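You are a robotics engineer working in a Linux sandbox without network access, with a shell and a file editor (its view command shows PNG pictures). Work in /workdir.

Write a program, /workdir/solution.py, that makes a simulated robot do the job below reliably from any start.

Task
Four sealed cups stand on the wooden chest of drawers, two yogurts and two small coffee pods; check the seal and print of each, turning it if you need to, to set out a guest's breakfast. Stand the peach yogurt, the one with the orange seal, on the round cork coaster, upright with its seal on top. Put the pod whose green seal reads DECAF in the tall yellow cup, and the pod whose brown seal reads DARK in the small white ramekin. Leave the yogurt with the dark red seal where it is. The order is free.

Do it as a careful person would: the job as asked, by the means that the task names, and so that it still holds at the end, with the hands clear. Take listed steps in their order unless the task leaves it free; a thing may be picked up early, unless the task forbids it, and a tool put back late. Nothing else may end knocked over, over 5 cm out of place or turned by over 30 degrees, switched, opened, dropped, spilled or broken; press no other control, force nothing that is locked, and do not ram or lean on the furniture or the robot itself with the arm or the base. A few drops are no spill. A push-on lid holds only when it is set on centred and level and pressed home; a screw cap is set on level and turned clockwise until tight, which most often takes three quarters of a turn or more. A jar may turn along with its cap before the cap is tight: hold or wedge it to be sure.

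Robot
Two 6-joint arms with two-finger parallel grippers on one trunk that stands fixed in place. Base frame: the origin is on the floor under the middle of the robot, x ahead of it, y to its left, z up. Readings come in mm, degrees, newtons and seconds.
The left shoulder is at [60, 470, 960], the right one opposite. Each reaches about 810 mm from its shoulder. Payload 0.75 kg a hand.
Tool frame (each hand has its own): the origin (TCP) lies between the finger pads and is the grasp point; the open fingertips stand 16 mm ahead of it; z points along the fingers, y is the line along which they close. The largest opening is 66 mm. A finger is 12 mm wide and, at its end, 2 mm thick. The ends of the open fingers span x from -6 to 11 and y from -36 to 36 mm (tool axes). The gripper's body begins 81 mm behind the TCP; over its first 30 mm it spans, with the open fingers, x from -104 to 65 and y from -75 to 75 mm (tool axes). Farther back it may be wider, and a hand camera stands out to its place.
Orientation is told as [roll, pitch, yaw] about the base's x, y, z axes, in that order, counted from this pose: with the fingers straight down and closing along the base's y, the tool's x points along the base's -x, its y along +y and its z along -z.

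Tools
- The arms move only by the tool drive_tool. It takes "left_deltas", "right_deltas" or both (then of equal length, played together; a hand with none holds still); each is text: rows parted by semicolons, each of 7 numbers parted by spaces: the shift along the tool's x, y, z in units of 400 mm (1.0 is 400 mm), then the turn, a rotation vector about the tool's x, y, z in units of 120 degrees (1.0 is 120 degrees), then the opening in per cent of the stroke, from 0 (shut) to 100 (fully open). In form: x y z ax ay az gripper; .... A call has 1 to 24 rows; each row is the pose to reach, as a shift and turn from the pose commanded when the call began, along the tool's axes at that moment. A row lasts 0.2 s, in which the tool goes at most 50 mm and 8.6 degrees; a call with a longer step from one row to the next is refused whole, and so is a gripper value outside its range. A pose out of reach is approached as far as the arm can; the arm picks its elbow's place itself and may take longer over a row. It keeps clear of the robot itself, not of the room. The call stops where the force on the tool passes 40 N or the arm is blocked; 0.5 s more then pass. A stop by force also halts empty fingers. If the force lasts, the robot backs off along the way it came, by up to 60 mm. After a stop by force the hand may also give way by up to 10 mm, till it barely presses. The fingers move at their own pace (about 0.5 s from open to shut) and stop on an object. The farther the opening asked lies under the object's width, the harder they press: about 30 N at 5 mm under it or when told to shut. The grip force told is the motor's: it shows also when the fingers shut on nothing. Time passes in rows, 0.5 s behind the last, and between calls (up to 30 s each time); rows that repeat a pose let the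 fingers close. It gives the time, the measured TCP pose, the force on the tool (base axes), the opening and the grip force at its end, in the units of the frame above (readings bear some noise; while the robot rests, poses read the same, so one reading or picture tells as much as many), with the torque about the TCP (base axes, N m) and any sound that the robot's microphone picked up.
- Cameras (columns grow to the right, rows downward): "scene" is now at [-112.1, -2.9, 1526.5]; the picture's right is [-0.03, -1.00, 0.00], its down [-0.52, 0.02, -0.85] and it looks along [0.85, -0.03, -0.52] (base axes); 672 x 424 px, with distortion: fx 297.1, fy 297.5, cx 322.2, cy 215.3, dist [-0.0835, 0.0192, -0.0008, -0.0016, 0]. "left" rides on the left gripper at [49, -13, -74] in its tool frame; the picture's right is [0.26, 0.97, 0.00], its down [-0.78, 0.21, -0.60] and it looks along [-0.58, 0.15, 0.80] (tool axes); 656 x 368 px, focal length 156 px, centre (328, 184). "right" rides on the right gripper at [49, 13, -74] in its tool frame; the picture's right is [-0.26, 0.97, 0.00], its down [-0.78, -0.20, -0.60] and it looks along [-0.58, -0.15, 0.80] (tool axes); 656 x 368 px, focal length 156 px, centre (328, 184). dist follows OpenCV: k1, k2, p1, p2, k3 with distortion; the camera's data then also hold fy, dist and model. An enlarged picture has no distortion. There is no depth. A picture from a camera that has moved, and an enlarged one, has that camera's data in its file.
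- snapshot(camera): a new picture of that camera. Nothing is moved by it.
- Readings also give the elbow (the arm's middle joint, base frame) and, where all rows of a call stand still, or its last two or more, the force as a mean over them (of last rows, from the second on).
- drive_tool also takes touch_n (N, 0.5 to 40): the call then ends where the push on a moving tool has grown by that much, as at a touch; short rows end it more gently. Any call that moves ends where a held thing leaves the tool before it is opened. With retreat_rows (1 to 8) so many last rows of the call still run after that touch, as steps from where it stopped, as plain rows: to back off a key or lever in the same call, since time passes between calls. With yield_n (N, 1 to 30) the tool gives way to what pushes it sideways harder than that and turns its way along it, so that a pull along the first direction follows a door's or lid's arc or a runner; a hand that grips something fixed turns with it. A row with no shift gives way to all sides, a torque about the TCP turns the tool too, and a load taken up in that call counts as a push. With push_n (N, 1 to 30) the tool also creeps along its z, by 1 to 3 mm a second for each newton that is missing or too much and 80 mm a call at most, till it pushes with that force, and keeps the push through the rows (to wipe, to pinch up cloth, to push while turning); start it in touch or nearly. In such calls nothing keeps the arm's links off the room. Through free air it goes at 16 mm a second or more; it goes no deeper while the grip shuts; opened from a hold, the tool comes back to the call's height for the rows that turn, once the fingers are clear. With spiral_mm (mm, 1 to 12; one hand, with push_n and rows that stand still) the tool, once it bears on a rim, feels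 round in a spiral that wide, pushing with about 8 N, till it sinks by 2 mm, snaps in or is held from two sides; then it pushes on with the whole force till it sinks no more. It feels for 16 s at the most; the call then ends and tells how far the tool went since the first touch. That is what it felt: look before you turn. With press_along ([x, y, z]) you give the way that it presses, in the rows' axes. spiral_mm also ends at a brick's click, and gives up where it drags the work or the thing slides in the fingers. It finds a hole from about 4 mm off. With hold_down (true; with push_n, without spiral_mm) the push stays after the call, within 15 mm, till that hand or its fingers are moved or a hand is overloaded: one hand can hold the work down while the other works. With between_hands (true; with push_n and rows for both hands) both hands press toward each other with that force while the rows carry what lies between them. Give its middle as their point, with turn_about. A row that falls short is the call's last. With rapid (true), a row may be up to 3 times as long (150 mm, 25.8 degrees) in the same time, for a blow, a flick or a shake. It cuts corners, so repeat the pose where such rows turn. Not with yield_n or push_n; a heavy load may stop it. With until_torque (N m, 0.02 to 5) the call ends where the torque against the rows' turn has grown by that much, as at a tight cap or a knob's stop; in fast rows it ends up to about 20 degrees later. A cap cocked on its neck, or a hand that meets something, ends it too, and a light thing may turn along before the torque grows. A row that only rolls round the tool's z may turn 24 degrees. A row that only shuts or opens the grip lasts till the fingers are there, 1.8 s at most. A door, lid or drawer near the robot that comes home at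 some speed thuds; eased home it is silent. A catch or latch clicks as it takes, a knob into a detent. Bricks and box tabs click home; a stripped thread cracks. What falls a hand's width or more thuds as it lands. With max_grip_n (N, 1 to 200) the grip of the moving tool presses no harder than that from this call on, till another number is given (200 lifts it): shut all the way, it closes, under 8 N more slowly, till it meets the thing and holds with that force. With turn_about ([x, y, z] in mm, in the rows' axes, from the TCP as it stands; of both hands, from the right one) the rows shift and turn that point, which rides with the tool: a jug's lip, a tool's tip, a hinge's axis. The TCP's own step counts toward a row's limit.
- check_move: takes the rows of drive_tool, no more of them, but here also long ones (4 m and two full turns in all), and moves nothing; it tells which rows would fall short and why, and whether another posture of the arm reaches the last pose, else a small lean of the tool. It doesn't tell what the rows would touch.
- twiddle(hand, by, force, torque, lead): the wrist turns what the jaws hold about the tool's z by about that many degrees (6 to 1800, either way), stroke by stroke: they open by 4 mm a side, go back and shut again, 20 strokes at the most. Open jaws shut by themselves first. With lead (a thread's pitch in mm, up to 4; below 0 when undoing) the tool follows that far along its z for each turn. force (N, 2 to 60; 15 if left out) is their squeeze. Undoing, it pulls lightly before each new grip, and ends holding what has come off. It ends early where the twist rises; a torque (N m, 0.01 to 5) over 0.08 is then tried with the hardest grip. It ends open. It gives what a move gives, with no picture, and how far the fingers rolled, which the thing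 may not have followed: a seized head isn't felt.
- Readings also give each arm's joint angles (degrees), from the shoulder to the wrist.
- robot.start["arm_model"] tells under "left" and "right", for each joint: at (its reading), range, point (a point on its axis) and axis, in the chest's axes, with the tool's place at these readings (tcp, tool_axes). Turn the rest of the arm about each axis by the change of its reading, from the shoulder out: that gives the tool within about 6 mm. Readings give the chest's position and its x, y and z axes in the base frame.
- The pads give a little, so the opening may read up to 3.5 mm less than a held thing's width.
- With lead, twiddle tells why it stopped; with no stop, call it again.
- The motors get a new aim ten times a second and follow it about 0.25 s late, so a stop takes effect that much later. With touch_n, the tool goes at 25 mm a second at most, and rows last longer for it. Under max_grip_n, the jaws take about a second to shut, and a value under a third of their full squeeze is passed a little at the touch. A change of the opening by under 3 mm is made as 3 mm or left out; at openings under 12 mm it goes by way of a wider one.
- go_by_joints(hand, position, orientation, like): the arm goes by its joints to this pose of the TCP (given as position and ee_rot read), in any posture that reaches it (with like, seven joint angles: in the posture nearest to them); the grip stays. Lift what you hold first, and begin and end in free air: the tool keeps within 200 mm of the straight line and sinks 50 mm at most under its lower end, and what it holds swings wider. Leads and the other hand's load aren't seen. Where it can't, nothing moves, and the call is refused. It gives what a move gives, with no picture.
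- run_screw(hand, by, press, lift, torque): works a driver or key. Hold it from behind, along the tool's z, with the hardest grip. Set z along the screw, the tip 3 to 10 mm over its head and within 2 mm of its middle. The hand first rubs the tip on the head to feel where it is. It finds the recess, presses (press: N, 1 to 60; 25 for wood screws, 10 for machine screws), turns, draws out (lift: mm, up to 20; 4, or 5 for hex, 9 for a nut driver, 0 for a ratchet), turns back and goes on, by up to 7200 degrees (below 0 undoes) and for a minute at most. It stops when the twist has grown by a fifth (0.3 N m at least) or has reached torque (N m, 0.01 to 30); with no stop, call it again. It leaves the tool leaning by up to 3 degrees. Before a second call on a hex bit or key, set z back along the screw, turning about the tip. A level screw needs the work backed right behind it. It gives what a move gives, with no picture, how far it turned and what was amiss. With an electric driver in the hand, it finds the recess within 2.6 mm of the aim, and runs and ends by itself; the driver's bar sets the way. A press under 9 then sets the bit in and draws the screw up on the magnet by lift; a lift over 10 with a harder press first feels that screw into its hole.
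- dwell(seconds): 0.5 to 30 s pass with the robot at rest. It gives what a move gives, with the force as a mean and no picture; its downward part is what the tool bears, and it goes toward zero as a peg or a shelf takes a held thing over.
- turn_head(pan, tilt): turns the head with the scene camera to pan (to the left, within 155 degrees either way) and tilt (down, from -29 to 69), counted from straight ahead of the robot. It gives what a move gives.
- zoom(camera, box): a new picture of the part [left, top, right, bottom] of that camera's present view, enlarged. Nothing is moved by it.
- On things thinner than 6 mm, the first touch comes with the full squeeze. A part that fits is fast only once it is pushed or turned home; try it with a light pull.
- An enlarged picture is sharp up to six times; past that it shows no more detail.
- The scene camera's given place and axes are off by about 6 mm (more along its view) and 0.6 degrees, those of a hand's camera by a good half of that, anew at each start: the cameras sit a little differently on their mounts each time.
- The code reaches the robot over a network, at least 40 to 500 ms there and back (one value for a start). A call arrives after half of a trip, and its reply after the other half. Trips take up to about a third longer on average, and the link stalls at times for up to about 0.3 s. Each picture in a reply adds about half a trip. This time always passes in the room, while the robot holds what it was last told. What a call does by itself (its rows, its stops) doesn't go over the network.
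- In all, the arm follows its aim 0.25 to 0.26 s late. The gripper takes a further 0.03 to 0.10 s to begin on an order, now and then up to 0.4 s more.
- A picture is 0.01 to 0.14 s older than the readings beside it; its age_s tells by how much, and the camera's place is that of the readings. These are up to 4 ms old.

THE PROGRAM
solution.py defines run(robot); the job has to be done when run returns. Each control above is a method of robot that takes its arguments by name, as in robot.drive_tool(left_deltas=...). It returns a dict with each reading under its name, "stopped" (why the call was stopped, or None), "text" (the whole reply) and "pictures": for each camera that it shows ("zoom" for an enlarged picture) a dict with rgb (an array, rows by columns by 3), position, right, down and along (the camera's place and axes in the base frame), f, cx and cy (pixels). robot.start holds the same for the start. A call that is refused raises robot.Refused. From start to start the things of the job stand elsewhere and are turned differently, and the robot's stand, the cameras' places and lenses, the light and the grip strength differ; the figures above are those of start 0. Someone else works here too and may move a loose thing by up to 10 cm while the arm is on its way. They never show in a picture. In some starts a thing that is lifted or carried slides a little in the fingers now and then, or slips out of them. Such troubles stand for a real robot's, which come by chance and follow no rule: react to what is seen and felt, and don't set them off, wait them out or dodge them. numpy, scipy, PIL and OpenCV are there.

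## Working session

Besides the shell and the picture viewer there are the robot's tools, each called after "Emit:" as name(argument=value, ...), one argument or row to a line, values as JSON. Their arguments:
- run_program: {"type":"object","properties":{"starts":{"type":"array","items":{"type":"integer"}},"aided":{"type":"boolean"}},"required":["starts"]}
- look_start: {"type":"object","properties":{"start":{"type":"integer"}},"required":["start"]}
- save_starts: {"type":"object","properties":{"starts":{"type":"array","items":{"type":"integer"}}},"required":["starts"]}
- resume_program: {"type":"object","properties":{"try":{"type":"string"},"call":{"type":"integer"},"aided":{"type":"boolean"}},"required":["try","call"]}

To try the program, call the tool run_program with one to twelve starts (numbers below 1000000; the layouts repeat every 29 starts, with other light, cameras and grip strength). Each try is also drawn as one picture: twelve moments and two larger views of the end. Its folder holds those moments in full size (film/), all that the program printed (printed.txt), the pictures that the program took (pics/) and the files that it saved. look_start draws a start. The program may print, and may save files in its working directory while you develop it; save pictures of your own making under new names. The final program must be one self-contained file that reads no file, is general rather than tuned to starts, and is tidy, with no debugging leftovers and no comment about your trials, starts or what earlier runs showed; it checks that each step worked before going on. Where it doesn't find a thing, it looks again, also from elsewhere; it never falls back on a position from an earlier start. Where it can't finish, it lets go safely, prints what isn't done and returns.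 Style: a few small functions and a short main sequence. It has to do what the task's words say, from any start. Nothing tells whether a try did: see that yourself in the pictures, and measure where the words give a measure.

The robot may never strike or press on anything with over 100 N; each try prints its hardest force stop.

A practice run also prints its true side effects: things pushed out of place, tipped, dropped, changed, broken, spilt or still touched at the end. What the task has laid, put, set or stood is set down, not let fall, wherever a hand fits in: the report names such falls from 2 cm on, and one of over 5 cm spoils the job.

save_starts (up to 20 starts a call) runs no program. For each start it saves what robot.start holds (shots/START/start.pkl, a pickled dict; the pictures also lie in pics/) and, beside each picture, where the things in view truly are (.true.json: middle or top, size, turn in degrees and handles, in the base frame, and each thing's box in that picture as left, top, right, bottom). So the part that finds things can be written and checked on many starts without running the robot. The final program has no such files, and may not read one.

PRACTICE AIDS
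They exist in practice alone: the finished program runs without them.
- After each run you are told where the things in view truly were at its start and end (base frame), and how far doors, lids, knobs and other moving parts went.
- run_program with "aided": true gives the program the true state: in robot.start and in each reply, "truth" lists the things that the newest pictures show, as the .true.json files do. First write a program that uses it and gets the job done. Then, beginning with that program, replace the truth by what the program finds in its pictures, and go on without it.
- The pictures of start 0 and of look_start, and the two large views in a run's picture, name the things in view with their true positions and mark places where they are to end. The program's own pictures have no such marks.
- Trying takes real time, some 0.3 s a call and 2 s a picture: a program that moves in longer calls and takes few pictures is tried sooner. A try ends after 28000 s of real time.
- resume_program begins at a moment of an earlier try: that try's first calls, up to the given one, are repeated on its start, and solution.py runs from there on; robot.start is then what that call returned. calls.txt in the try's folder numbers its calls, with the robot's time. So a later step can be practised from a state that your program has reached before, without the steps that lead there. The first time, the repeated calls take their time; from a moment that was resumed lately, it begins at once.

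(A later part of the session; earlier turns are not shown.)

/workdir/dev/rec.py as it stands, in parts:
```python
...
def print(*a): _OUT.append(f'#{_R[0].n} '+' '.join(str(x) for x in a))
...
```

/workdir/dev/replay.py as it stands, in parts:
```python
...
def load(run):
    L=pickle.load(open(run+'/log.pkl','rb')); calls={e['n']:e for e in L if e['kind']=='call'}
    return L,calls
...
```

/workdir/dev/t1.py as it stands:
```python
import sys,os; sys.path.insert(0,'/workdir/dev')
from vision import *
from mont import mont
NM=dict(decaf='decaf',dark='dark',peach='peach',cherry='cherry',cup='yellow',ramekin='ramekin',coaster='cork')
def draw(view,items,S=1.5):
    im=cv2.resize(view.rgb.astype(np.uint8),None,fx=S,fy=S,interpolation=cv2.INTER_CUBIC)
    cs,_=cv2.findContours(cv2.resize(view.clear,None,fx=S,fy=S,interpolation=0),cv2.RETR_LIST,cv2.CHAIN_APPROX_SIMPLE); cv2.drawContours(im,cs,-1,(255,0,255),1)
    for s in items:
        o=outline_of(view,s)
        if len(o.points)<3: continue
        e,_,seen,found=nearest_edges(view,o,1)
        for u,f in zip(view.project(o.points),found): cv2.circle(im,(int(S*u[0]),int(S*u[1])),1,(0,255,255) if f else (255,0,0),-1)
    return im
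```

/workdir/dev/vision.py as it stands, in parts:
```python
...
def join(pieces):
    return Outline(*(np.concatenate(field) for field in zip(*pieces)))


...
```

```bash
cd /workdir && cat dev/vision.py
```

```text
from collections import namedtuple
from itertools import product

import cv2
import numpy as np
from scipy.spatial.transform import Rotation

TOP = 1000.0
UP = np.array([0.0, 0.0, 1.0])

# Mixes of brightness, paleness, greenness and yellowness in which a surface stands out from what lies round it.
WHITE, VIVID, GREEN, DARK = (0, .7, .5, 0), (0, -1, 0, 0), (0, 0, .8, 0), (-.3, 0, 0, 0)
YELLOW, CORK, RED = (0, -.7, 0, .5), (.1, 0, 0, 1.5), (0, -.5, -.5, 0)
BRIGHT, PALE = (.5, 0, 0, 0), (.1, .8, 0, 0)

# A body of revolution: radii at its foot and top, height, and the radius and lower edge of its cap.
Shape = namedtuple('Shape', 'foot top height cap cap_z wall_mix top_mix wall_paint top_paint')
SHAPES = {
    'decaf': Shape(17.6, 22.3, 42, 22.5, 40.8, WHITE, GREEN, 'white', 'green'),
    'dark': Shape(17.6, 22.3, 42, 22.5, 40.8, WHITE, DARK, 'white', 'brown'),
    'peach': Shape(28, 35, 64.8, 38.5, 55.8, WHITE, VIVID, 'white', 'vivid'),
    'cherry': Shape(28, 35, 64.8, 38.5, 55.8, WHITE, RED, 'white', 'red'),
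    'cup': Shape(26.7, 34, 85.5, 34, 85.5, YELLOW, YELLOW, 'vivid', None),
    'ramekin': Shape(36.5, 42, 41.3, 42, 41.3, WHITE, WHITE, 'white', 'white'),
    'coaster': Shape(47.6, 47.6, 6, 47.6, 6, CORK, CORK, 'cork', 'cork'),
}
PODS, YOGURTS = ('decaf', 'dark'), ('peach', 'cherry')
PRINT_RING, LABEL_EDGE = 19.7, 5.5

# Edge points with their tangents, outward directions and colour mixes; a line is a thin bright stripe.
Outline = namedtuple('Outline', 'points tangents outward mixes line')
# The axis points from a thing's foot to its top; quality is the share of its outline that a picture bore out.
Thing = namedtuple('Thing', 'name centre axis quality', defaults=(UP, 0.0))


def unit(v):
    return v / np.linalg.norm(v, axis=-1, keepdims=True)


def turn_onto(a, b):
    """The smallest rotation that takes direction a to direction b."""
    return Rotation.align_vectors([b], [a])[0].as_matrix()


def grid(spread, step):
    axes = [np.arange(-int(s / step), int(s / step) + 1) * step for s in spread]
    return np.stack(np.meshgrid(*axes), -1).reshape(-1, 3).astype(float)


class View:
    """An undistorted picture with its camera's place and axes."""

    def __init__(self, picture, position=None, axes=None):
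        self.rgb = cv2.GaussianBlur(picture['rgb'].astype(np.float32), (0, 0), 0.7)
        (red, green, blue), most = cv2.split(self.rgb), self.rgb.max(2) + 20
        self.tones = cv2.merge([np.log(most), self.rgb.min(2) / most, (green - red) / (green + red + 20),
                                np.clip((green - blue) / (abs(red - blue) + 15), 0, 1)])
        self.position = picture['position'] if position is None else position
        self.axes = np.array([picture[k] for k in ('right', 'down', 'along')]) if axes is None else axes
        self.focal, self.centre = picture['f'], np.array([picture['cx'], picture['cy']])
        self.clear = np.pad(np.ones(np.subtract(self.rgb.shape[:2], 4), np.uint8), 2)
        hue, sat, val = cv2.split(cv2.cvtColor(cv2.GaussianBlur(self.rgb, (0, 0), 0.8) / 255, cv2.COLOR_RGB2HSV))
        self.paints = {
            'white': (sat < 0.3) & (val > 0.28),
            'green': (hue > 85) & (hue < 175) & (sat > 0.2),
            'brown': ((hue < 45) | (hue > 345)) & (sat > 0.15) & (val < 0.38),
            'red': ((hue > 320) | (hue < 5)) & (sat > 0.5),
            'vivid': (hue > 20) & (hue < 58) & (sat > 0.75),
            'cork': (hue > 22) & (hue < 48) & (sat > 0.3) & (sat < 0.9),
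        }

    def project(self, points):
        q = (points - self.position) @ self.axes.T
        return q[..., :2] / np.maximum(q[..., 2:], 5) * self.focal + self.centre

    def pixels_per_mm(self, point):
        return self.focal / max((point - self.position) @ self.axes[2], 30)

    def hide(self, points, margin=3):
        """Leave out of every fit what lies behind the convex body of these points."""
        hull = cv2.convexHull(self.project(points).astype(np.int32))
        cv2.fillConvexPoly(self.clear, hull, 0)
        cv2.polylines(self.clear, [hull], True, 0, 2 * margin)

    def at(self, image, uv):
        u = np.clip(uv[..., 0].astype(int), 0, image.shape[1] - 1)
        v = np.clip(uv[..., 1].astype(int), 0, image.shape[0] - 1)
        return image[v, u]

    def tones_at(self, uv):
        return cv2.remap(self.tones, (uv - 0.5).astype(np.float32), None, cv2.INTER_LINEAR, borderMode=cv2.BORDER_REPLICATE)

    def normals(self, outline):
        uv = self.project(outline.points)
        normals = unit((self.project(outline.points + outline.tangents) - uv)[:, ::-1] * [1, -1] + 1e-9)
        outward = ((self.project(outline.points + outline.outward) - uv) * normals).sum(1, keepdims=True)
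        return np.where(outward < 0, -normals, normals)


def join(pieces):
    return Outline(*(np.concatenate(field) for field in zip(*pieces)))


def piece(points, tangents, outward, mix, line=False):
    n = len(points)
    return Outline(points, *(np.broadcast_to(v, (n, np.shape(v)[-1])) for v in (tangents, outward, mix)), np.full(n, line))


def radials(angles):
    return np.stack([np.cos(angles), np.sin(angles), 0 * angles], -1)


def foot_of(thing):
    return thing.centre - thing.axis * SHAPES[thing.name].height / 2


def hull_of(thing):
    shape, ring = SHAPES[thing.name], radials(np.linspace(0, 2 * np.pi, 16, endpoint=False))
    points = np.concatenate([ring * shape.foot, ring * shape.cap + UP * shape.cap_z, ring * shape.cap + UP * shape.height])
    return foot_of(thing) + points @ turn_onto(UP, thing.axis).T


def body_frame(view, thing):
    """The body's axes, the camera's place in them, its bearing and the half angle of the wall that it sees."""
    shape, frame = SHAPES[thing.name], turn_onto(UP, thing.axis)
    eye = (view.position - foot_of(thing)) @ frame
    cone = shape.foot + (shape.top - shape.foot) * eye[2] / shape.cap_z
    return frame, eye, np.arctan2(eye[1], eye[0]), np.arccos(np.clip(cone / (np.hypot(*eye[:2]) + 1e-6), -1, 1))


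def under_cap(shape, points, eye):
    """Which points the cap hides from a camera above it."""
    if eye[2] < shape.cap_z + 1:
        return np.zeros(len(points), bool)
    through = points + (eye - points) * ((shape.cap_z - points[:, 2:]) / (eye[2] - points[:, 2:]))
    return (points[:, 2] < shape.cap_z - 0.1) & (np.hypot(*through[:, :2].T) < shape.cap + 0.5)


def outline_of(view, thing):
    """The edges that a thing shows to the camera."""
    name, shape = thing.name, SHAPES[thing.name]
    frame, eye, bearing, half = body_frame(view, thing)
    around = np.linspace(-np.pi, np.pi, 48, endpoint=False)
    near, far = around[abs(around) < half - 0.15], around[abs(around) > half + 0.05]

    def ring(radius, z, angles, outward, mix, line=False):
        out = radials(bearing + angles)
        return piece(out * radius + UP * z, np.cross(UP, out), out * outward[0] + UP * outward[1], mix, line)

    pieces = [ring(shape.foot, 0.3, *((near, (0, -1)) if eye[2] > 0 else (far, (1, 0))), shape.wall_mix)]
    for out in radials(bearing + np.array([-half, half])) if half > 0.2 and name != 'coaster' else []:
        rise = out * (shape.top - shape.foot) + UP * shape.cap_z
        heights = np.linspace(0.42 if name in YOGURTS else 0.08, 0.92, 12)[:, None]
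        pieces.append(piece(out * shape.foot + heights * rise, unit(rise), out, shape.wall_mix))
    if name in YOGURTS:
        pieces.append(ring(shape.foot + 0.7, LABEL_EDGE, near, (0, 1), PALE))
    if shape.cap_z < shape.height:
        pieces.append(ring(shape.cap if eye[2] > shape.cap_z else shape.top, shape.cap_z, near, (0, 1), PALE))
    if eye[2] > shape.height:
        pieces.append(ring(shape.cap, shape.height, far, (1, 0), shape.top_mix))
    elif name not in PODS:
        pieces.append(ring(shape.cap, shape.height, near, (0, 1), shape.top_mix))
    if eye[2] > shape.height + 0.25 * np.hypot(*eye[:2]):
        if name in PODS:
            pieces.append(ring(PRINT_RING, shape.height, around, (1, 0), PALE, line=True))
        elif name in ('cup', 'ramekin'):
            pieces.append(ring(shape.top - 2.6, shape.height, near, (-1, 0), BRIGHT))
    whole = join(pieces)
    points, tangents, outward, mixes, line = (field[~under_cap(shape, whole.points, eye)] for field in whole)
    return Outline(points @ frame.T + foot_of(thing), tangents @ frame.T, outward @ frame.T, mixes, line)


def faces_of(view, thing):
    """Points on the top and on the wall of a thing that the camera sees, with the paint that each face has."""
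    shape = SHAPES[thing.name]
    frame, eye, bearing, half = body_frame(view, thing)
    faces = []
    if shape.top_paint and eye[2] > shape.height + 0.3 * np.hypot(*eye[:2]):
        disc = np.concatenate([radials(np.arange(12) * np.pi / 6) * shape.cap * r for r in (0.4, 0.72)])
        faces.append((disc + UP * shape.height, shape.top_paint))
    out = radials(bearing + np.linspace(-0.7, 0.7, 7) * half)
    wall = np.concatenate([out * (shape.foot + (shape.top - shape.foot) * h) + UP * shape.cap_z * h
                           for h in (0.45, 0.6, 0.75)])
    if half > 0.6 and thing.name != 'coaster':
        faces.append((wall[~under_cap(shape, wall, eye)], shape.wall_paint))
    return [(points @ frame.T + foot_of(thing), paint) for points, paint in faces if len(points)]


def paint_match(view, faces, shifts):
    """For each shift, the share of the right paint on the worst face."""
    match = np.ones(len(shifts))
    for points, paint in faces:
        uv = view.project(points + shifts[:, None])
        seen = view.at(view.clear, uv)
        match = np.minimum(match, ((view.at(view.paints[paint], uv) * seen).sum(1) + 1.5) / (seen.sum(1) + 3))
    return match


def edge_match(view, outline, shifts, reach):
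    """For each shift, how well the outline's steps lie within reach (mm) of steps in the picture."""
    steps = ~outline.line
    across = view.normals(outline)[steps] * max(1.5, reach * view.pixels_per_mm(outline.points.mean(0)))
    uv = view.project(outline.points[steps] + shifts[:, None])
    tones = np.stack([(view.tones_at(uv + k * across) * outline.mixes[steps]).sum(-1) for k in (-1, -0.33, 0.33, 1)])
    contrast = np.maximum(tones[0] - tones[2], tones[1] - tones[3])
    seen = view.at(view.clear, uv)
    return (np.clip(contrast / 0.15, -0.5, 1) * seen + 0.4 * (1 - seen)).mean(1)


def nearest_edges(view, outline, reach):
    """The strongest fitting edge across each outline point: its pixel, the normal, and whether it is seen and found."""
    uv, normals = view.project(outline.points), view.normals(outline)
    scale = view.pixels_per_mm(outline.points.mean(0))
    offsets = np.linspace(-1, 1, 33) * max(1.5, reach * scale)
    across = normals[:, None] * max(1.2, 0.6 * scale) * np.where(outline.line, 1.4, 1)[:, None, None]
    spots = uv[:, None] + offsets[:, None] * normals[:, None]
    inside, middle, outside = ((view.tones_at(spots + k * across) * outline.mixes[:, None]).sum(-1) for k in (-1, 0, 1))
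    response = np.where(outline.line[:, None], middle - np.maximum(inside, outside), inside - outside)
    rows, best = np.arange(len(uv)), response.argmax(1)
    seen = view.at(view.clear, spots[rows, best]) > 0
    return spots[rows, best], normals, seen, seen & (response[rows, best] > 0.04) & (best > 0) & (best < len(offsets) - 1)


def fit(view, outline_at, guess, sigma, reaches=(3, 2, 1.5, 1.5)):
    """Fit the parameters of outline_at to the picture's edges; give them and the share of the outline found."""
    state, sigma = np.array(guess, float), np.array(sigma, float)
    quality = 0.0
    for reach in reaches:
        outline, motions = outline_at(state)
        if len(outline.points) < 12:
            return state, 0.0
        edges, normals, seen, found = nearest_edges(view, outline, reach)
        uv = view.project(outline.points)
        slopes = np.stack([((view.project(outline.points + 0.1 * m) - uv) * normals).sum(1) * 10 for m in motions], 1)
        misses, step = ((edges - uv) * normals).sum(1), np.zeros(len(state))
        noise = max(0.45, 0.35 * view.pixels_per_mm(outline.points.mean(0)))
        for width in (4, 2, 1.5, 1.5):
            weights = found / (1 + ((misses - slopes @ step) / (width * noise)) ** 2) / (3 * noise) ** 2
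            step = np.linalg.solve(slopes.T @ (slopes * weights[:, None]) + np.diag(sigma ** -2),
                                   slopes.T @ (weights * misses) - (state - guess) / sigma ** 2)
        state += step
        quality = (found & (abs(misses - slopes @ step) < 2.5 * noise)).sum() / max(seen.sum(), 0.5 * len(seen))
    return state, quality


def best_places(view, thing, spread, step, count):
    """The likeliest places for a thing on a grid round its centre, well apart from each other."""
    shifts = grid(spread, step)
    score = paint_match(view, faces_of(view, thing), shifts)
    outline, shifts, score = outline_of(view, thing), shifts[score > 0.3], score[score > 0.3]
    if not len(shifts) or len(outline.points) < 12:
        return
    score += edge_match(view, outline, shifts, step)
    for _ in range(count):
        if np.isfinite(score.max()):
            shift = shifts[score.argmax()]
            score[np.linalg.norm(shifts - shift, axis=1) < 2.5 * step] = -np.inf
            yield thing._replace(centre=thing.centre + shift)


def refine(view, thing, slack, lean):
    """Fit a thing's pose from close by, letting it shift by about slack (mm) and lean by about lean (degrees)."""
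    across = turn_onto(UP, thing.axis)[:, :2]

    def posed(state):
        turn = Rotation.from_rotvec(across @ state[3:], degrees=True)
        return thing._replace(centre=thing.centre + state[:3], axis=turn.apply(thing.axis))

    def outline_at(state):
        outline = outline_of(view, posed(state))
        arms = np.radians(outline.points - thing.centre - state[:3])
        return outline, [*np.eye(3), *(np.cross(axis, arms) for axis in across.T)]

    state, quality = fit(view, outline_at, np.zeros(5), [slack] * 3 + [lean] * 2, (4, 3, 2, 2, 1.5, 1.5))
    paint = paint_match(view, faces_of(view, posed(state)), np.zeros((1, 3)))[0]
    return posed(state)._replace(quality=quality * min(1, paint / 0.45))


def locate(view, thing, spread, slack, lean):
    """Find a thing within spread (mm along x, y, z) of where it is expected."""
    best = thing._replace(quality=0.0)
    for rough in best_places(view, thing, spread, 5, 8):
        for close in best_places(view, rough, np.minimum(spread, 6), 2, 1):
            best = max(best, refine(view, close, slack, lean), key=lambda seen: seen.quality)
        if best.quality > 0.88:
            break
    return best


# The left hand's camera in its tool frame; the right hand's is its mirror image.
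MOUNT = np.array([49.0, -13.0, -74.0])
MOUNT_AXES = np.array([[.2558, .9667, 0], [-.776, .2053, -.5965], [-.5767, .1526, .8026]])
# A finger as x, distance out from its pad, z: three edges that its camera sees, and a hull round all of it.
FINGER_EDGES = np.array([[[15.1, 17.9, -16.4], [8.3, 4.2, 16.5]], [[6, .5, 16.5], [1.2, .5, 16.7]],
                         [[-2.7, .9, 12.2], [-21.5, 6.1, -40]]])
FINGER_HULL = np.array([[8.3, 0, 16.5], [8.3, 4.2, 16.5], [-1.1, 0, 16.7], [-1.1, 4.2, 16.7], [-21.5, 6, -40],
                        [19.5, 6, -38], [19.5, 27, -38], [-21.5, 27, -40], [-24, 7, -52], [24, 7, -47], [24, 29, -47]])


def both_fingers(points, gap):
    return [(points + [0, gap / 2, 0]) * [1, side, 1] for side in (-1, 1)]


def camera_mount(side):
    if side == 'left':
        return MOUNT, MOUNT_AXES
    return MOUNT * [1, -1, 1], MOUNT_AXES * [1, -1, 1] * [[-1], [1], [1]]


def mount_from_fingers(picture, side, gap):
    """Where a hand's camera truly sits in the tool frame, from how it sees the fingers, and how sure that is."""
    nominal, axes = camera_mount(side)
    view = View(picture, nominal, axes)
    pieces = [piece(np.linspace(a, b, n), unit(b - a), np.array(out), DARK) for edges in both_fingers(FINGER_EDGES, gap)
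              for (a, b), n, out in zip(edges, (20, 8, 24), ([1, 0, 0], [0, 0, 1], [-1, 0, 0]))]
    fingers = join(pieces)
    shifts = grid([12, 12, 12], 1.5)
    guess = shifts[(edge_match(view, fingers, shifts, 1.5) - 2e-4 * (shifts ** 2).sum(1)).argmax()]
    shift, quality = fit(view, lambda s: (fingers._replace(points=fingers.points + s), np.eye(3)), guess, [5, 5, 5])
    return nominal - shift, quality
```

```bash
cd /workdir && cat dev/rec.py dev/hook_drop.py && ls runs | tail -30 && grep -n "out of reach" -r runs/015*/calls.txt runs/015*/printed.txt 2>/dev/null | cut -c1-400 | head -20; ls runs/015* | head -40
```

```text
# ---- development recorder ----
import pickle as _pk, traceback as _tb, builtins as _bi
_LOG=[]
class _Rec:
    def __init__(s,r):
        s._r=r; s.start=r.start; s.Refused=r.Refused; s.n=0; s.truth={}
        _LOG.append(dict(kind='start',r={k:v for k,v in r.start.items() if k!='pictures'}))
        s.note(r.start,True)
    def note(s,r,quiet=False):
        for t in r.get('truth') or []:
            if 'napkin' in t['name'] or 'door' in t['name'] or 'drawer' in t['name']: continue
            k=t['name'].split()[0]; c=np.array(t['centre']); old=s.truth.get(k)
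            if not quiet and (old is None or np.linalg.norm(c-old[0])>1.8 or abs(t.get('tilt',0)-old[1])>2): print('        T',k,c.tolist(),t.get('tilt'))
            elif old is not None: continue
            s.truth[k]=(c,t.get('tilt',0))
    def __getattr__(s,name):
        f=getattr(s._r,name)
        def call(**kw):
            r=f(**kw); s.n+=1
            _LOG.append(dict(kind='call',n=s.n,name=name,kw=kw,r={k:v for k,v in r.items() if k!='pictures'},pics={k:{a:b for a,b in p.items() if a!='rgb'} for k,p in r.get('pictures',{}).items()}))
            extra=[l for l in r['text'].split('\n') if not l.startswith(('stops so far','time','left_','right_','chest','head','taken','left joints','right joints')) and 'times; it has' not in l]
            if extra or r['stopped']: print('NOTE',name,'STOPPED' if r['stopped'] else '',(r['stopped'] or '')[:70],[e for e in extra if not e.startswith('stopped')])
            s.note(r)
            return r
        return call
_OUT=[]
def print(*a): _OUT.append(f'#{_R[0].n} '+' '.join(str(x) for x in a))
_locate=locate
_np=np; np.set_printoptions(suppress=True,precision=1,linewidth=200)
def locate(view,thing,spread,slack,lean):
    s=_locate(view,thing,spread,slack,lean)
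    if spread[0]<50 or s.quality>.4: _LOG.append(dict(kind='locate',n=getattr(view,'n',_R[0].n),thing=tuple(thing),spread=spread,slack=slack,lean=lean,position=view.position,axes=view.axes,clear=np.packbits(view.clear),out=tuple(s)))
    if spread[0]<50: print('  held' if spread[0]==0 else '  see',s.name,s.centre,'moved',s.centre-thing.centre,'lean %.1f q %.2f'%(np.degrees(np.arccos(np.clip(s.axis@thing.axis,-1,1))),s.quality))
    return s
def _wrap(owner,name,after):
    f=getattr(owner,name) if owner else globals()[name]
    def g(*a,**k):
        try: r=f(*a,**k)
        except Trouble as t:
            if not hasattr(t,'told'): t.told=1; print('TROUBLE',name,t)
            raise
        after(r,*a,**k); return r
    setattr(owner,name,g) if owner else globals().__setitem__(name,g)
_vi=View.__init__
def _vinit(s,*a,**k): _vi(s,*a,**k); s.n=_R[0].n
View.__init__=_vinit
_wrap(Hand,'glide',lambda r,h,p,*a,**k: print('     glide',h.side[0],p.round(),'miss',p-h.position,'gap',h.gap))
_wrap(Hand,'grip',lambda r,h,o,**k: print('  grip',round(o,1),'gap',h.gap))
_wrap(Hand,'sight',lambda r,h,*a: print('      twist',Rotation.from_matrix(h.twist).as_rotvec(degrees=True),r.centre))
_wrap(None,'mount_from_fingers',lambda r,*a: print('  mount',r[0],round(r[1],2)))
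_wrap(None,'search',lambda r,*a: print('SURVEY',' '.join(f"{n[:4]}({t.centre[0]:.0f},{t.centre[1]:.0f}){t.quality:.2f}"+(f'AX{t.axis}' if t.axis[2]<.9 else '') for n,t in r.items())))
_wrap(None,'plan',lambda r,h,t,j: print('PLAN',j.name,r[0].side,[Rotation.from_matrix(a@FINGERS_DOWN).as_euler('xyz',degrees=True).round()[1:].tolist() for a in r[1:]]))
_wrap(None,'put_back',lambda *a: print('NOTE put back'))
_wrap(None,'hand_areas',lambda *a: print('NOTE hand view'))
for _n in ('search_further','pick','place','move'): _wrap(None,_n,lambda *a: None)
_run=run; _R=[None]
def run(robot):
    _R[0]=_Rec(robot)
    try: _run(_R[0])
    except Exception: print('CRASH',_tb.format_exc())
    finally:
        _pk.dump(_LOG,open('log.pkl','wb')); open('out.txt','w').write('\n'.join(_OUT)+'\n')
        _bi.print('\n'.join(l[:160] for l in _OUT if any(k in l for k in('NOTE','TROUBLE','CRASH','Not done','not done'))))

# test hook: the first carry of each thing loses it part of the way
_carry=carry; _dropped=set()
def carry(hand,over,axes,things,within=7):
    name=hand.load.name; things=list(things)
    if name not in _dropped:
        _dropped.add(name)
        rng=np.random.default_rng(int(abs(hand.position[0]*1000)))
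        share=rng.uniform(.1,.6); here=hand.held().centre
        spot=here+share*(over-here); print('NOTE drop',name,round(share,2))
        shift=(over-axes@hand.load.centre-hand.position)*[1,1,0]
        _carry(hand,spot,axes,things,9)
        if name=='decaf': hand.rise(1135,8)
        origin=hand.aim[0]; hand.opening=STROKE
        hand.play([(origin+unit(shift)*k,hand.aim[1]) for k in (4,12,22,32)]); hand.opening=0
    _carry(hand,over,axes,things,within)
010_start4
010_start5
010_start6
011_start18
011_start4
011_start7
011_start8
012_start11
012_start18
012_start23
012_start24
012_start25
012_start26
013_start1053
013_start1054
013_start1056
013_start1057
013_start1058
013_start1059
013_start1060
013_start1061
014_start1063
014_start1064
014_start1065
014_start1066
015_start1064
015_start1065
015_start1066
015_start1071
015_start1072
runs/015_start1071/printed.txt:4:#38 NOTE drive_tool   ['left hand out of reach, approached as far as the arm can: row 6 (row 6: the arm is stretched; short by 8.0 mm and 0.0 degrees)']
runs/015_start1072/printed.txt:2:#19 NOTE drive_tool   ["left hand out of reach, approached as far as the arm can: row 2 (row 2: the arm can't take that pose from this posture; short by 7.0 mm 
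runs/015_start1072/printed.txt:12:#219 NOTE drive_tool   ["left hand out of reach, approached as far as the arm can: row 6 (row 6: the arm can't take that pose from this posture; short by 5.0 mm
runs/015_start1072/printed.txt:13:#220 NOTE drive_tool   ["left hand out of reach, approached as far as the arm can: row 2 (row 2: the arm can't take that pose from this posture; short by 6.0 mm
runs/015_start1072/printed.txt:14:#221 NOTE drive_tool   ["left hand out of reach, approached as far as the arm can: row 2 (row 2: the arm can't take that pose from this posture; short by 4.0 mm
runs/015_start1064:
calls.txt
film
film.png
log.pkl
out.txt
pics
printed.txt
solution.py

runs/015_start1065:
calls.txt
film
film.png
log.pkl
out.txt
pics
printed.txt
solution.py

runs/015_start1066:
calls.txt
film
film.png
log.pkl
out.txt
pics
printed.txt
solution.py

runs/015_start1071:
calls.txt
film
film.png
log.pkl
out.txt
pics
printed.txt
solution.py
```

```bash
cd /workdir && cat > dev/oor.py <<'E'
import pickle,sys,numpy as np
np.set_printoptions(suppress=True,precision=1,linewidth=200)
for run,ns in (('015_start1071',(37,38,39)),('015_start1072',(18,19,20,218,219,220,221))):
    L=pickle.load(open(f'runs/{run}/log.pkl','rb'))
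    for e in L:
        if e['kind']=='call' and e['n'] in ns:
            r=e['r']; print('=====',run,e['n'],e['name'],{k:(len(v.split(';')) if isinstance(v,str) else v) for k,v in e['kw'].items()})
            print('\n'.join(l[:300] for l in r['text'].split('\n') if not l.startswith(('right','chest','head'))))
            print(list(r.keys()))
E
python3 dev/oor.py | head -120; sed -n 1,60p runs/015_start1072/out.txt
```

```text
===== 015_start1071 37 drive_tool {'left_deltas': 4, 'max_grip_n': 10}
time: 95.6
left_position: [482.1, 131.0, 1030.4]
left_ee_rot: [1.1, -17.7, 14.1]
left_force: [12.7, -11.3, 2.8]
left_mean force: [11.39, -10.87, 2.6]
left_moment: [0.16, 0.35, 0.01]
left_finger_gap: 39.0
left_gripper_force: 9.8
left_joint angles: [44.5, 32.9, 0.0, 49.2, -15.5, 89.4, 57.6]
left_elbow: [212.0, 321.0, 1179.9]
left joints allow a turn about the tool's z of: [230.0, -110.0]
['stopped', 'text', 'time', 'left_position', 'left_ee_rot', 'left_force', 'left_mean force', 'left_moment', 'left_finger_gap', 'left_gripper_force', 'left_joint angles', 'left_elbow', 'right_position', 'right_ee_rot', 'right_force', 'right_mean force', 'right_moment', 'right_finger_gap', 'right_gripper_force', 'right_joint angles', 'right_elbow', "left joints allow a turn about the tool's z of", 'chest position', 'chest axes', 'head pan, tilt', 'truth']
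===== 015_start1071 38 drive_tool {'left_deltas': 11}
time: 97.7
left_position: [482.7, 130.1, 1094.6]
left_ee_rot: [1.0, -17.8, 14.0]
left_force: [-7.3, 7.4, -2.8]
left_moment: [-0.34, -0.23, -0.11]
left_finger_gap: 39.0
left_gripper_force: 10.2
left_joint angles: [44.5, 44.4, 0.0, 15.1, -16.7, 111.1, 51.2]
left_elbow: [240.0, 292.9, 1133.0]
left hand out of reach, approached as far as the arm can: row 6 (row 6: the arm is stretched; short by 8.0 mm and 0.0 degrees)
left joints allow a turn about the tool's z of: [220.0, -120.0]
['stopped', 'text', 'time', 'left_position', 'left_ee_rot', 'left_force', 'left_moment', 'left_finger_gap', 'left_gripper_force', 'left_joint angles', 'left_elbow', 'left hand out of reach, approached as far as the arm can', 'right_position', 'right_ee_rot', 'right_force', 'right_moment', 'right_finger_gap', 'right_gripper_force', 'right_joint angles', 'right_elbow', "left joints allow a turn about the tool's z of", 'chest position', 'chest axes', 'head pan, tilt', 'truth']
===== 015_start1071 39 drive_tool {'left_deltas': 6}
time: 99.9
left_position: [463.8, 148.2, 1126.7]
left_ee_rot: [1.0, -17.8, 14.0]
left_force: [-17.0, 16.4, -14.8]
left_moment: [-0.29, -0.3, -0.11]
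left_finger_gap: 39.0
left_gripper_force: 9.9
left_joint angles: [44.5, 35.9, 0.0, 24.2, -16.7, 110.4, 51.5]
left_elbow: [220.1, 312.9, 1168.0]
left joints allow a turn about the tool's z of: [220.0, -120.0]
['stopped', 'text', 'time', 'left_position', 'left_ee_rot', 'left_force', 'left_moment', 'left_finger_gap', 'left_gripper_force', 'left_joint angles', 'left_elbow', 'right_position', 'right_ee_rot', 'right_force', 'right_moment', 'right_finger_gap', 'right_gripper_force', 'right_joint angles', 'right_elbow', "left joints allow a turn about the tool's z of", 'chest position', 'chest axes', 'head pan, tilt', 'truth']
===== 015_start1072 18 drive_tool {'left_deltas': 7}
time: 32.0
left_position: [394.6, 238.9, 1070.1]
left_ee_rot: [8.8, -69.2, -44.8]
left_force: [-8.9, 5.8, -1.0]
left_moment: [0.24, 0.33, 0.12]
left_finger_gap: 40.3
left_gripper_force: 7.9
left_joint angles: [34.1, -21.6, 0.0, 135.3, -20.3, -3.3, 16.5]
left_elbow: [14.1, 501.1, 1261.2]
left joints allow a turn about the tool's z of: [210.0, -170.0]
['stopped', 'text', 'time', 'left_position', 'left_ee_rot', 'left_force', 'left_moment', 'left_finger_gap', 'left_gripper_force', 'left_joint angles', 'left_elbow', 'right_position', 'right_ee_rot', 'right_force', 'right_moment', 'right_finger_gap', 'right_gripper_force', 'right_joint angles', 'right_elbow', "left joints allow a turn about the tool's z of", 'chest position', 'chest axes', 'head pan, tilt', 'truth']
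===== 015_start1072 19 drive_tool {'left_deltas': 7}
time: 33.0
left_position: [397.3, 241.6, 1082.7]
left_ee_rot: [10.1, -69.3, -45.0]
left_force: [4.3, 1.1, -9.3]
left_moment: [-0.19, -0.3, -0.15]
left_finger_gap: 40.3
left_gripper_force: 7.7
left_joint angles: [34.0, -22.5, 0.0, 133.6, -23.5, -0.7, 19.6]
left_elbow: [10.2, 502.9, 1260.0]
left hand out of reach, approached as far as the arm can: row 2 (row 2: the arm can't take that pose from this posture; short by 7.0 mm and 0.0 degrees)
left joints allow a turn about the tool's z of: [300.0, -230.0]
['stopped', 'text', 'time', 'left_position', 'left_ee_rot', 'left_force', 'left_moment', 'left_finger_gap', 'left_gripper_force', 'left_joint angles', 'left_elbow', 'left hand out of reach, approached as far as the arm can', 'right_position', 'right_ee_rot', 'right_force', 'right_moment', 'right_finger_gap', 'right_gripper_force', 'right_joint angles', 'right_elbow', "left joints allow a turn about the tool's z of", 'chest position', 'chest axes', 'head pan, tilt', 'truth']
===== 015_start1072 20 drive_tool {'left_deltas': 6}
time: 35.0
left_position: [385.8, 246.5, 1137.1]
left_ee_rot: [9.8, -69.2, -45.1]
left_force: [2.6, -1.2, -8.9]
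left_moment: [-0.28, -0.25, 0.0]
left_finger_gap: 40.3
left_gripper_force: 8.1
left_joint angles: [34.3, -28.1, 0.0, 126.9, 1.7, 11.7, -5.6]
left_elbow: [-12.9, 520.1, 1252.8]
left joints allow a turn about the tool's z of: [170.0, -180.0]
['stopped', 'text', 'time', 'left_position', 'left_ee_rot', 'left_force', 'left_moment', 'left_finger_gap', 'left_gripper_force', 'left_joint angles', 'left_elbow', 'right_position', 'right_ee_rot', 'right_force', 'right_moment', 'right_finger_gap', 'right_gripper_force', 'right_joint angles', 'right_elbow', "left joints allow a turn about the tool's z of", 'chest position', 'chest axes', 'head pan, tilt', 'truth']
===== 015_start1072 218 drive_tool {'left_deltas': 5}
time: 395.5
left_position: [340.7, 198.4, 1051.3]
left_ee_rot: [0.6, -60.7, -43.4]
left_force: [9.9, -9.3, 0.2]
left_moment: [0.32, 0.35, 0.14]
left_finger_gap: 59.0
left_gripper_force: 13.4
left_joint angles: [45.1, -23.0, 0.0, 134.6, -15.1, 8.0, 15.8]
left_elbow: [16.0, 514.1, 1259.0]
left joints allow a turn about the tool's z of: [200.0, -160.0]
stops so far: 1, the hardest at 40 N
['stopped', 'text', 'time', 'left_position', 'left_ee_rot', 'left_force', 'left_moment', 'left_finger_gap', 'left_gripper_force', 'left_joint angles', 'left_elbow', 'right_position', 'right_ee_rot', 'right_force', 'right_moment', 'right_finger_gap', 'right_gripper_force', 'right_joint angles', 'right_elbow', "left joints allow a turn about the tool's z of", 'chest position', 'chest axes', 'head pan, tilt', 'stops so far', 'truth']
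===== 015_start1072 219 drive_tool {'left_deltas': 10}
time: 397.4
left_position: [340.1, 196.2, 1027.7]
left_ee_rot: [0.1, -61.1, -43.7]
left_force: [-3.9, -1.5, 7.6]
left_moment: [0.37, 0.12, 0.25]
left_finger_gap: 59.0
left_gripper_force: 12.7
left_joint angles: [45.0, -20.6, 0.0, 137.9, -36.5, 2.1, 37.1]
left_elbow: [24.9, 505.0, 1262.3]
left hand out of reach, approached as far as the arm can: row 6 (row 6: the arm can't take that pose from this posture; short by 5.0 mm and 0.0 degrees)
left joints allow a turn about the tool's z of: [280.0, -130.0]
stops so far: 1, the hardest at 40 N
['stopped', 'text', 'time', 'left_position', 'left_ee_rot', 'left_force', 'left_moment', 'left_finger_gap', 'left_gripper_force', 'left_joint angles', 'left_elbow', 'left hand out of reach, approached as far as the arm can', 'right_position', 'right_ee_rot', 'right_force', 'right_moment', 'right_finger_gap', 'right_gripper_force', 'right_joint angles', 'right_elbow', "left joints allow a turn about the tool's z of", 'chest position', 'chest axes', 'head pan, tilt', 'stops so far', 'truth']
===== 015_start1072 220 drive_tool {'left_deltas': 5}
time: 398.6
left_position: [338.6, 194.2, 1026.7]
left_ee_rot: [0.1, -61.6, -44.6]
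left_force: [-2.2, -3.4, 7.9]
left_moment: [0.32, 0.03, 0.24]
left_finger_gap: 59.0
left_gripper_force: 13.7
left_joint angles: [45.0, -20.5, 0.0, 138.3, -39.8, 0.7, 39.9]
left_elbow: [24.9, 505.0, 1262.3]
left hand out of reach, approached as far as the arm can: row 2 (row 2: the arm can't take that pose from this posture; short by 6.0 mm and 0.0 degrees)
left joints allow a turn about the tool's z of: [350.0, -170.0]
stops so far: 1, the hardest at 40 N
['stopped', 'text', 'time', 'left_position', 'left_ee_rot', 'left_force', 'left_moment', 'left_finger_gap', 'left_gripper_force', 'left_joint angles', 'left_elbow', 'left hand out of reach, approached as far as the arm can', 'right_position', 'right_ee_rot', 'right_force', 'right_moment', 'right_finger_gap', 'right_gripper_force', 'right_joint angles', 'right_elbow', "left joints allow a turn about the tool's z of", 'chest position', 'chest axes', 'head pan, tilt', 'stops so far', 'truth']
===== 015_start1072 221 drive_tool {'left_deltas': 5}
time: 399.6
left_position: [334.0, 191.0, 1025.2]
left_ee_rot: [0.5, -62.1, -46.5]
#2      glide l [ 216.  361. 1160.] miss [ 1.   0.2 -0.4] gap 65.9
#3      glide r [ 240. -470. 1160.] miss [ 0.6  0.3 -1. ] gap 65.9
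#4      glide r [ 216. -361. 1160.] miss [ 2.3 -1.1 -3.6] gap 65.9
#8 SURVEY deca(339,306)0.99 dark(347,-184)0.97 peac(356,81)0.88 cher(492,-98)0.91 cup(557,70)0.73 rame(372,-37)0.92 coas(354,203)1.00
#8 PLAN decaf left [[-55.0, -30.0], [-68.0, -39.0]]
#9      glide l [ 302.  328. 1113.] miss [-2.1 -5.5 -2.8] gap 65.9
#10   mount [ 51.1 -13.1 -73.8] 1.0
#10   see decaf [ 344.4  314.1 1020.2] moved [ 5.3  8.  -0.8] lean 3.7 q 0.89
#10       twist [ 2.9 -0.9 -2.1] [ 342.8  308.2 1020.9]
#11      glide l [ 285.  342. 1077.] miss [0.5 0.2 0.6] gap 65.9
#12   see decaf [ 343.4  301.2 1020.6] moved [ 0.6 -7.  -0.3] lean 1.8 q 0.90
#12       twist [ 2.9  0.9 -1.9] [ 341.9  302.2 1018.4]
#13      glide l [ 316.  317. 1049.] miss [ 0.6 -0.4 -0.5] gap 65.9
#14   see decaf [ 343.   297.4 1018.7] moved [ 1.1 -4.8  0.2] lean 0.3 q 0.61
#14       twist [ 2.9  1.2 -1.9] [ 342.9  297.4 1018.5]
#15      glide l [ 338.  300. 1032.] miss [-2.   0.1 -0.9] gap 65.9
#16   grip 0 gap 40.3
#16 NOTE drop decaf 0.29
#17         T decaf [342.0, 303.0, 1057.0] 1
#17      glide l [ 341.  298. 1068.] miss [-0.1 -0.1 -2.3] gap 40.3
#18         T decaf [402.0, 248.0, 1060.0] 14
#18      glide l [ 393.  240. 1068.] miss [-1.3  0.8 -2.5] gap 40.3
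#19 NOTE drive_tool   ["left hand out of reach, approached as far as the arm can: row 2 (row 2: the arm can't take that pose from this posture; short by 7.0 mm and 0.0 degrees)"]
#19         T decaf [403.0, 249.0, 1072.0] 14
#19      glide l [ 395.  239. 1135.] miss [-2.7 -2.7 52.3] gap 40.3
#20         T decaf [392.0, 253.0, 1127.0] 14
#20      glide l [ 395.  239. 1135.] miss [ 8.8 -7.6 -2.1] gap 40.3
#21         T decaf [412.0, 245.0, 1128.0] 15
#21      glide l [ 395.  239. 1135.] miss [-10.    1.9  -2.5] gap 40.3
#22 NOTE drive_tool   ['heard: thud']
#22         T decaf [449.0, 217.0, 1020.0] 84
#23      glide l [ 427.  216. 1147.] miss [-0.5  2.2  2.4] gap 15.5
#24      glide l [ 530.   87. 1147.] miss [-1.4  1.3 13.2] gap 0.0
#25      glide l [ 530.   87. 1147.] miss [-0.2 -0.4 -5.5] gap 0.0
#25 TROUBLE place the decaf has left the fingers
#26      glide l [ 493.  116. 1170.] miss [ 5.  -4.1 48.2] gap 0.0
#27      glide l [ 488.  120. 1140.] miss [ 3.4 -4.2  5. ] gap 65.9
#28      glide l [ 216.  361. 1160.] miss [ 20.  -17.9  67.2] gap 65.9
#32 SURVEY dark(347,-184)0.98 peac(356,81)0.92 cher(492,-98)0.89 cup(558,71)0.77 rame(372,-37)0.94 coas(354,203)1.00 deca(444,217)0.99AX[ 0.8 -0.6  0.1]
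#32 PLAN decaf left [[0.0, -41.0], [-68.0, -39.0]]
#33      glide l [ 408.  241. 1113.] miss [-42.2   8.1 -11.1] gap 65.9
#34   see decaf [ 443.5  220.1 1021.9] moved [-0.2  2.8  0.9] lean 3.9 q 0.87
#34       twist [ 2.9  1.2 -1.9] [ 443.5  220.1 1021.9]
#35      glide l [ 445.  219. 1105.] miss [12.  -7.1  6.3] gap 65.9
#36      glide l [ 445.  219. 1105.] miss [ 5.1 -2.9  3.5] gap 65.9
#37   see decaf [ 446.4  222.4 1024.2] moved [3.  2.2 2.3] lean 3.4 q 0.87
#37       twist [ 2.9  1.2 -1.9] [ 446.4  222.4 1024.2]
#38      glide l [ 448.  221. 1062.] miss [-10.2   5.6  -9.9] gap 65.9
#39      glide l [ 448.  221. 1062.] miss [ 4.1 -4.4  9.1] gap 65.9
#40      glide l [ 448.  221. 1062.] miss [-0.8  0.4 -0.3] gap 65.9
#41   see decaf [ 447.9  220.8 1021. ] moved [ 1.4 -1.5 -3.2] lean 1.9 q 0.88
#41       twist [ 2.9  1.2 -1.9] [ 447.9  220.8 1021. ]
#42      glide l [ 449.  220. 1029.] miss [-10.2   6.    4.5] gap 65.9
#43      glide l [ 449.  220. 1029.] miss [ 0.8 -1.5  4.9] gap 65.9
#44      glide l [ 449.  220. 1029.] miss [ 0.3 -2.   3.1] gap 65.9
#45   grip 0 gap 38.0
#46         T decaf [432.0, 230.0, 1110.0] 85
#46      glide l [ 450.  222. 1139.] miss [ 17.9 -11.8  22.1] gap 38.0
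#47         T decaf [433.0, 230.0, 1119.0] 84
#47      glide l [ 450.  222. 1139.] miss [ 17.6 -11.7  13. ] gap 38.0
```

```bash
cd /workdir && cat dev/evalplan.py; cat > dev/minpitch.py <<'E'
import pickle,sys,glob,numpy as np
for d in sorted(sum([glob.glob(a) for a in sys.argv[1:]],[])):
    L=pickle.load(open(d+'/log.pkl','rb'))
    best={}
    rows=[]
    for e in L:
        if e['kind']=='call' and e['name']=='drive_tool':
            s='left' if 'left_deltas' in e['kw'] else 'right'
            j=e['r'][s+'_joint angles']; rows.append((j[5],j[4],e['n'],s,e['r'][s+'_position'],e['r'][s+'_ee_rot']))
    rows.sort(key=lambda r:r[0]); print(d,rows[0], 'maxroll',max(abs(r[1]) for r in rows))
E
python3 dev/minpitch.py 'runs/012*' 'runs/013*' 'runs/014*' 'runs/015*'
```

```text
import sys,json,glob,time; sys.path.insert(0,'/workdir/dev')
from vision import *
from t1 import NM
def module(f):
    g=dict(globals()); exec(open(f).read(),g); return g
new,old=module('/workdir/dev/control.py'),module('/workdir/dev/control_v4.py')
class H:
    def __init__(s,side): s.side=side
hands=[H('left'),H('right')]
def things_of(s):
    T={}
    for f in glob.glob(f'/workdir/shots/{s}/pics/*.true.json'):
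        for t in json.load(open(f))['things']:
            for k,v in NM.items():
                if t['name'].startswith(v): T[k]=Thing(k,np.array(t.get('centre') or t['middle'],float))
    return T
def show(g,T,j):
    try: r=g['plan'](hands,T,j)
    except g['Trouble']: return 'NONE'
    th=T[j.name]; lean=np.degrees(np.arccos(np.clip(r[2][2]@r[1].T@th.axis,-1,1)))
    e=[Rotation.from_matrix(a@g['FINGERS_DOWN']).as_euler('xyz',degrees=True) for a in r[1:]]
    b=[g['polar'](r[0].side,T[n].centre)[1] for n in (j.name,j.target)]
    return f"{r[0].side[0]} {-e[0][1]:.0f}/{(e[0][2]-b[0]+180)%360-180:.0f} {-e[1][1]:.0f}/{e[1][2]-b[1]:.0f} l{lean:.0f}".replace('-0 ','0 ').replace('-0/','0/')
if __name__=='__main__':
  for s in range(29):
    T=things_of(s); row=[]
    for jn,jo in zip(new['JOBS'],old['JOBS']):
        a,b=show(new,T,jn),show(old,T,jo); row.append(a+('' if a==b else f' (was {b})'))
        T.pop(jn.name)
    print(s,' | '.join(row))
  for s in (0,24):
    for j,ps in ((0,((440,237),(400,330),(520,180))),(1,((345,-125),(420,-180)))):
      for p in ps:
        T=things_of(s); job=new['JOBS'][j]; row=[]
        for a in range(0,360,45):
            T[job.name]=Thing(job.name,np.array([*p,1020.]),unit(radials(np.radians(a))+.11*UP)); row.append(show(new,T,job))
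        print(s,job.name,p,' | '.join(row))
runs/012_start11 (11.5, -33.5, 80, 'left', [371.4, 171.3, 1028.4], [11.4, -55.2, -52.9]) maxroll 60.1
runs/012_start18 (11.2, -1.3, 16, 'left', [337.9, 188.4, 1031.2], [2.7, -55.5, -48.5]) maxroll 4.8
runs/012_start23 (14.1, 22.4, 24, 'left', [541.3, 6.5, 1106.7], [-10.9, -70.4, -36.4]) maxroll 56.8
runs/012_start24 (9.6, 3.5, 81, 'left', [373.4, 186.9, 1027.6], [0.3, -55.8, -42.9]) maxroll 52.8
runs/012_start25 (12.0, -33.5, 75, 'left', [360.9, 87.6, 1025.5], [-3.7, -55.7, -42.1]) maxroll 33.9
runs/012_start26 (12.5, 12.6, 25, 'left', [578.1, 51.5, 1103.5], [-6.1, -70.5, -34.6]) maxroll 58.4
runs/013_start1053 (12.2, 8.0, 77, 'left', [372.9, 202.4, 1026.0], [-0.9, -54.1, -40.7]) maxroll 35.0
runs/013_start1054 (8.9, 1.0, 81, 'left', [350.6, 186.6, 1028.4], [7.1, -56.2, -52.9]) maxroll 61.6
runs/013_start1056 (10.6, 12.8, 79, 'left', [370.2, 178.6, 1027.5], [-4.3, -55.2, -39.7]) maxroll 35.1
runs/013_start1057 (7.3, 7.3, 79, 'left', [369.6, 238.8, 1032.2], [-2.2, -58.4, -34.8]) maxroll 14.9
runs/013_start1058 (9.4, 5.1, 82, 'left', [370.3, 184.7, 1027.8], [0.2, -55.9, -43.5]) maxroll 46.6
runs/013_start1059 (14.6, -9.3, 43, 'right', [348.7, -120.8, 1041.0], [-4.2, -54.4, 53.7]) maxroll 57.9
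runs/013_start1060 (7.3, -6.2, 84, 'left', [363.4, 178.5, 1035.4], [0.3, -58.2, -43.6]) maxroll 50.7
runs/013_start1061 (10.7, -27.5, 74, 'left', [362.6, 88.4, 1026.8], [-10.4, -55.6, -35.2]) maxroll 44.4
runs/014_start1063 (9.7, -26.8, 128, 'left', [367.5, 173.9, 1036.3], [6.9, -57.3, -49.0]) maxroll 58.8
runs/014_start1064 (13.3, 10.6, 129, 'left', [377.6, 180.4, 1032.2], [-1.3, -54.2, -42.7]) maxroll 43.9
runs/014_start1065 (13.2, -59.5, 129, 'left', [342.3, 194.7, 1041.9], [14.9, -59.1, -54.1]) maxroll 65.0
runs/014_start1066 (11.2, -4.2, 131, 'left', [374.2, 181.4, 1026.8], [3.0, -54.6, -45.6]) maxroll 38.4
runs/015_start1064 (11.0, 14.4, 131, 'left', [367.4, 183.0, 1032.9], [-1.0, -55.8, -43.8]) maxroll 41.4
runs/015_start1065 (10.5, -46.4, 43, 'left', [493.4, 93.6, 1140.1], [17.3, -71.9, -53.8]) maxroll 66.9
runs/015_start1066 (11.4, 4.2, 131, 'left', [368.9, 184.6, 1027.9], [3.1, -54.6, -47.2]) maxroll 35.8
runs/015_start1071 (2.3, -39.0, 52, 'left', [518.9, 40.4, 1095.1], [6.1, -73.4, -48.4]) maxroll 67.9
runs/015_start1072 (-74.7, -168.5, 227, 'left', [218.5, 358.1, 1179.7], [-1.0, -44.5, -38.3]) maxroll 168.5
```

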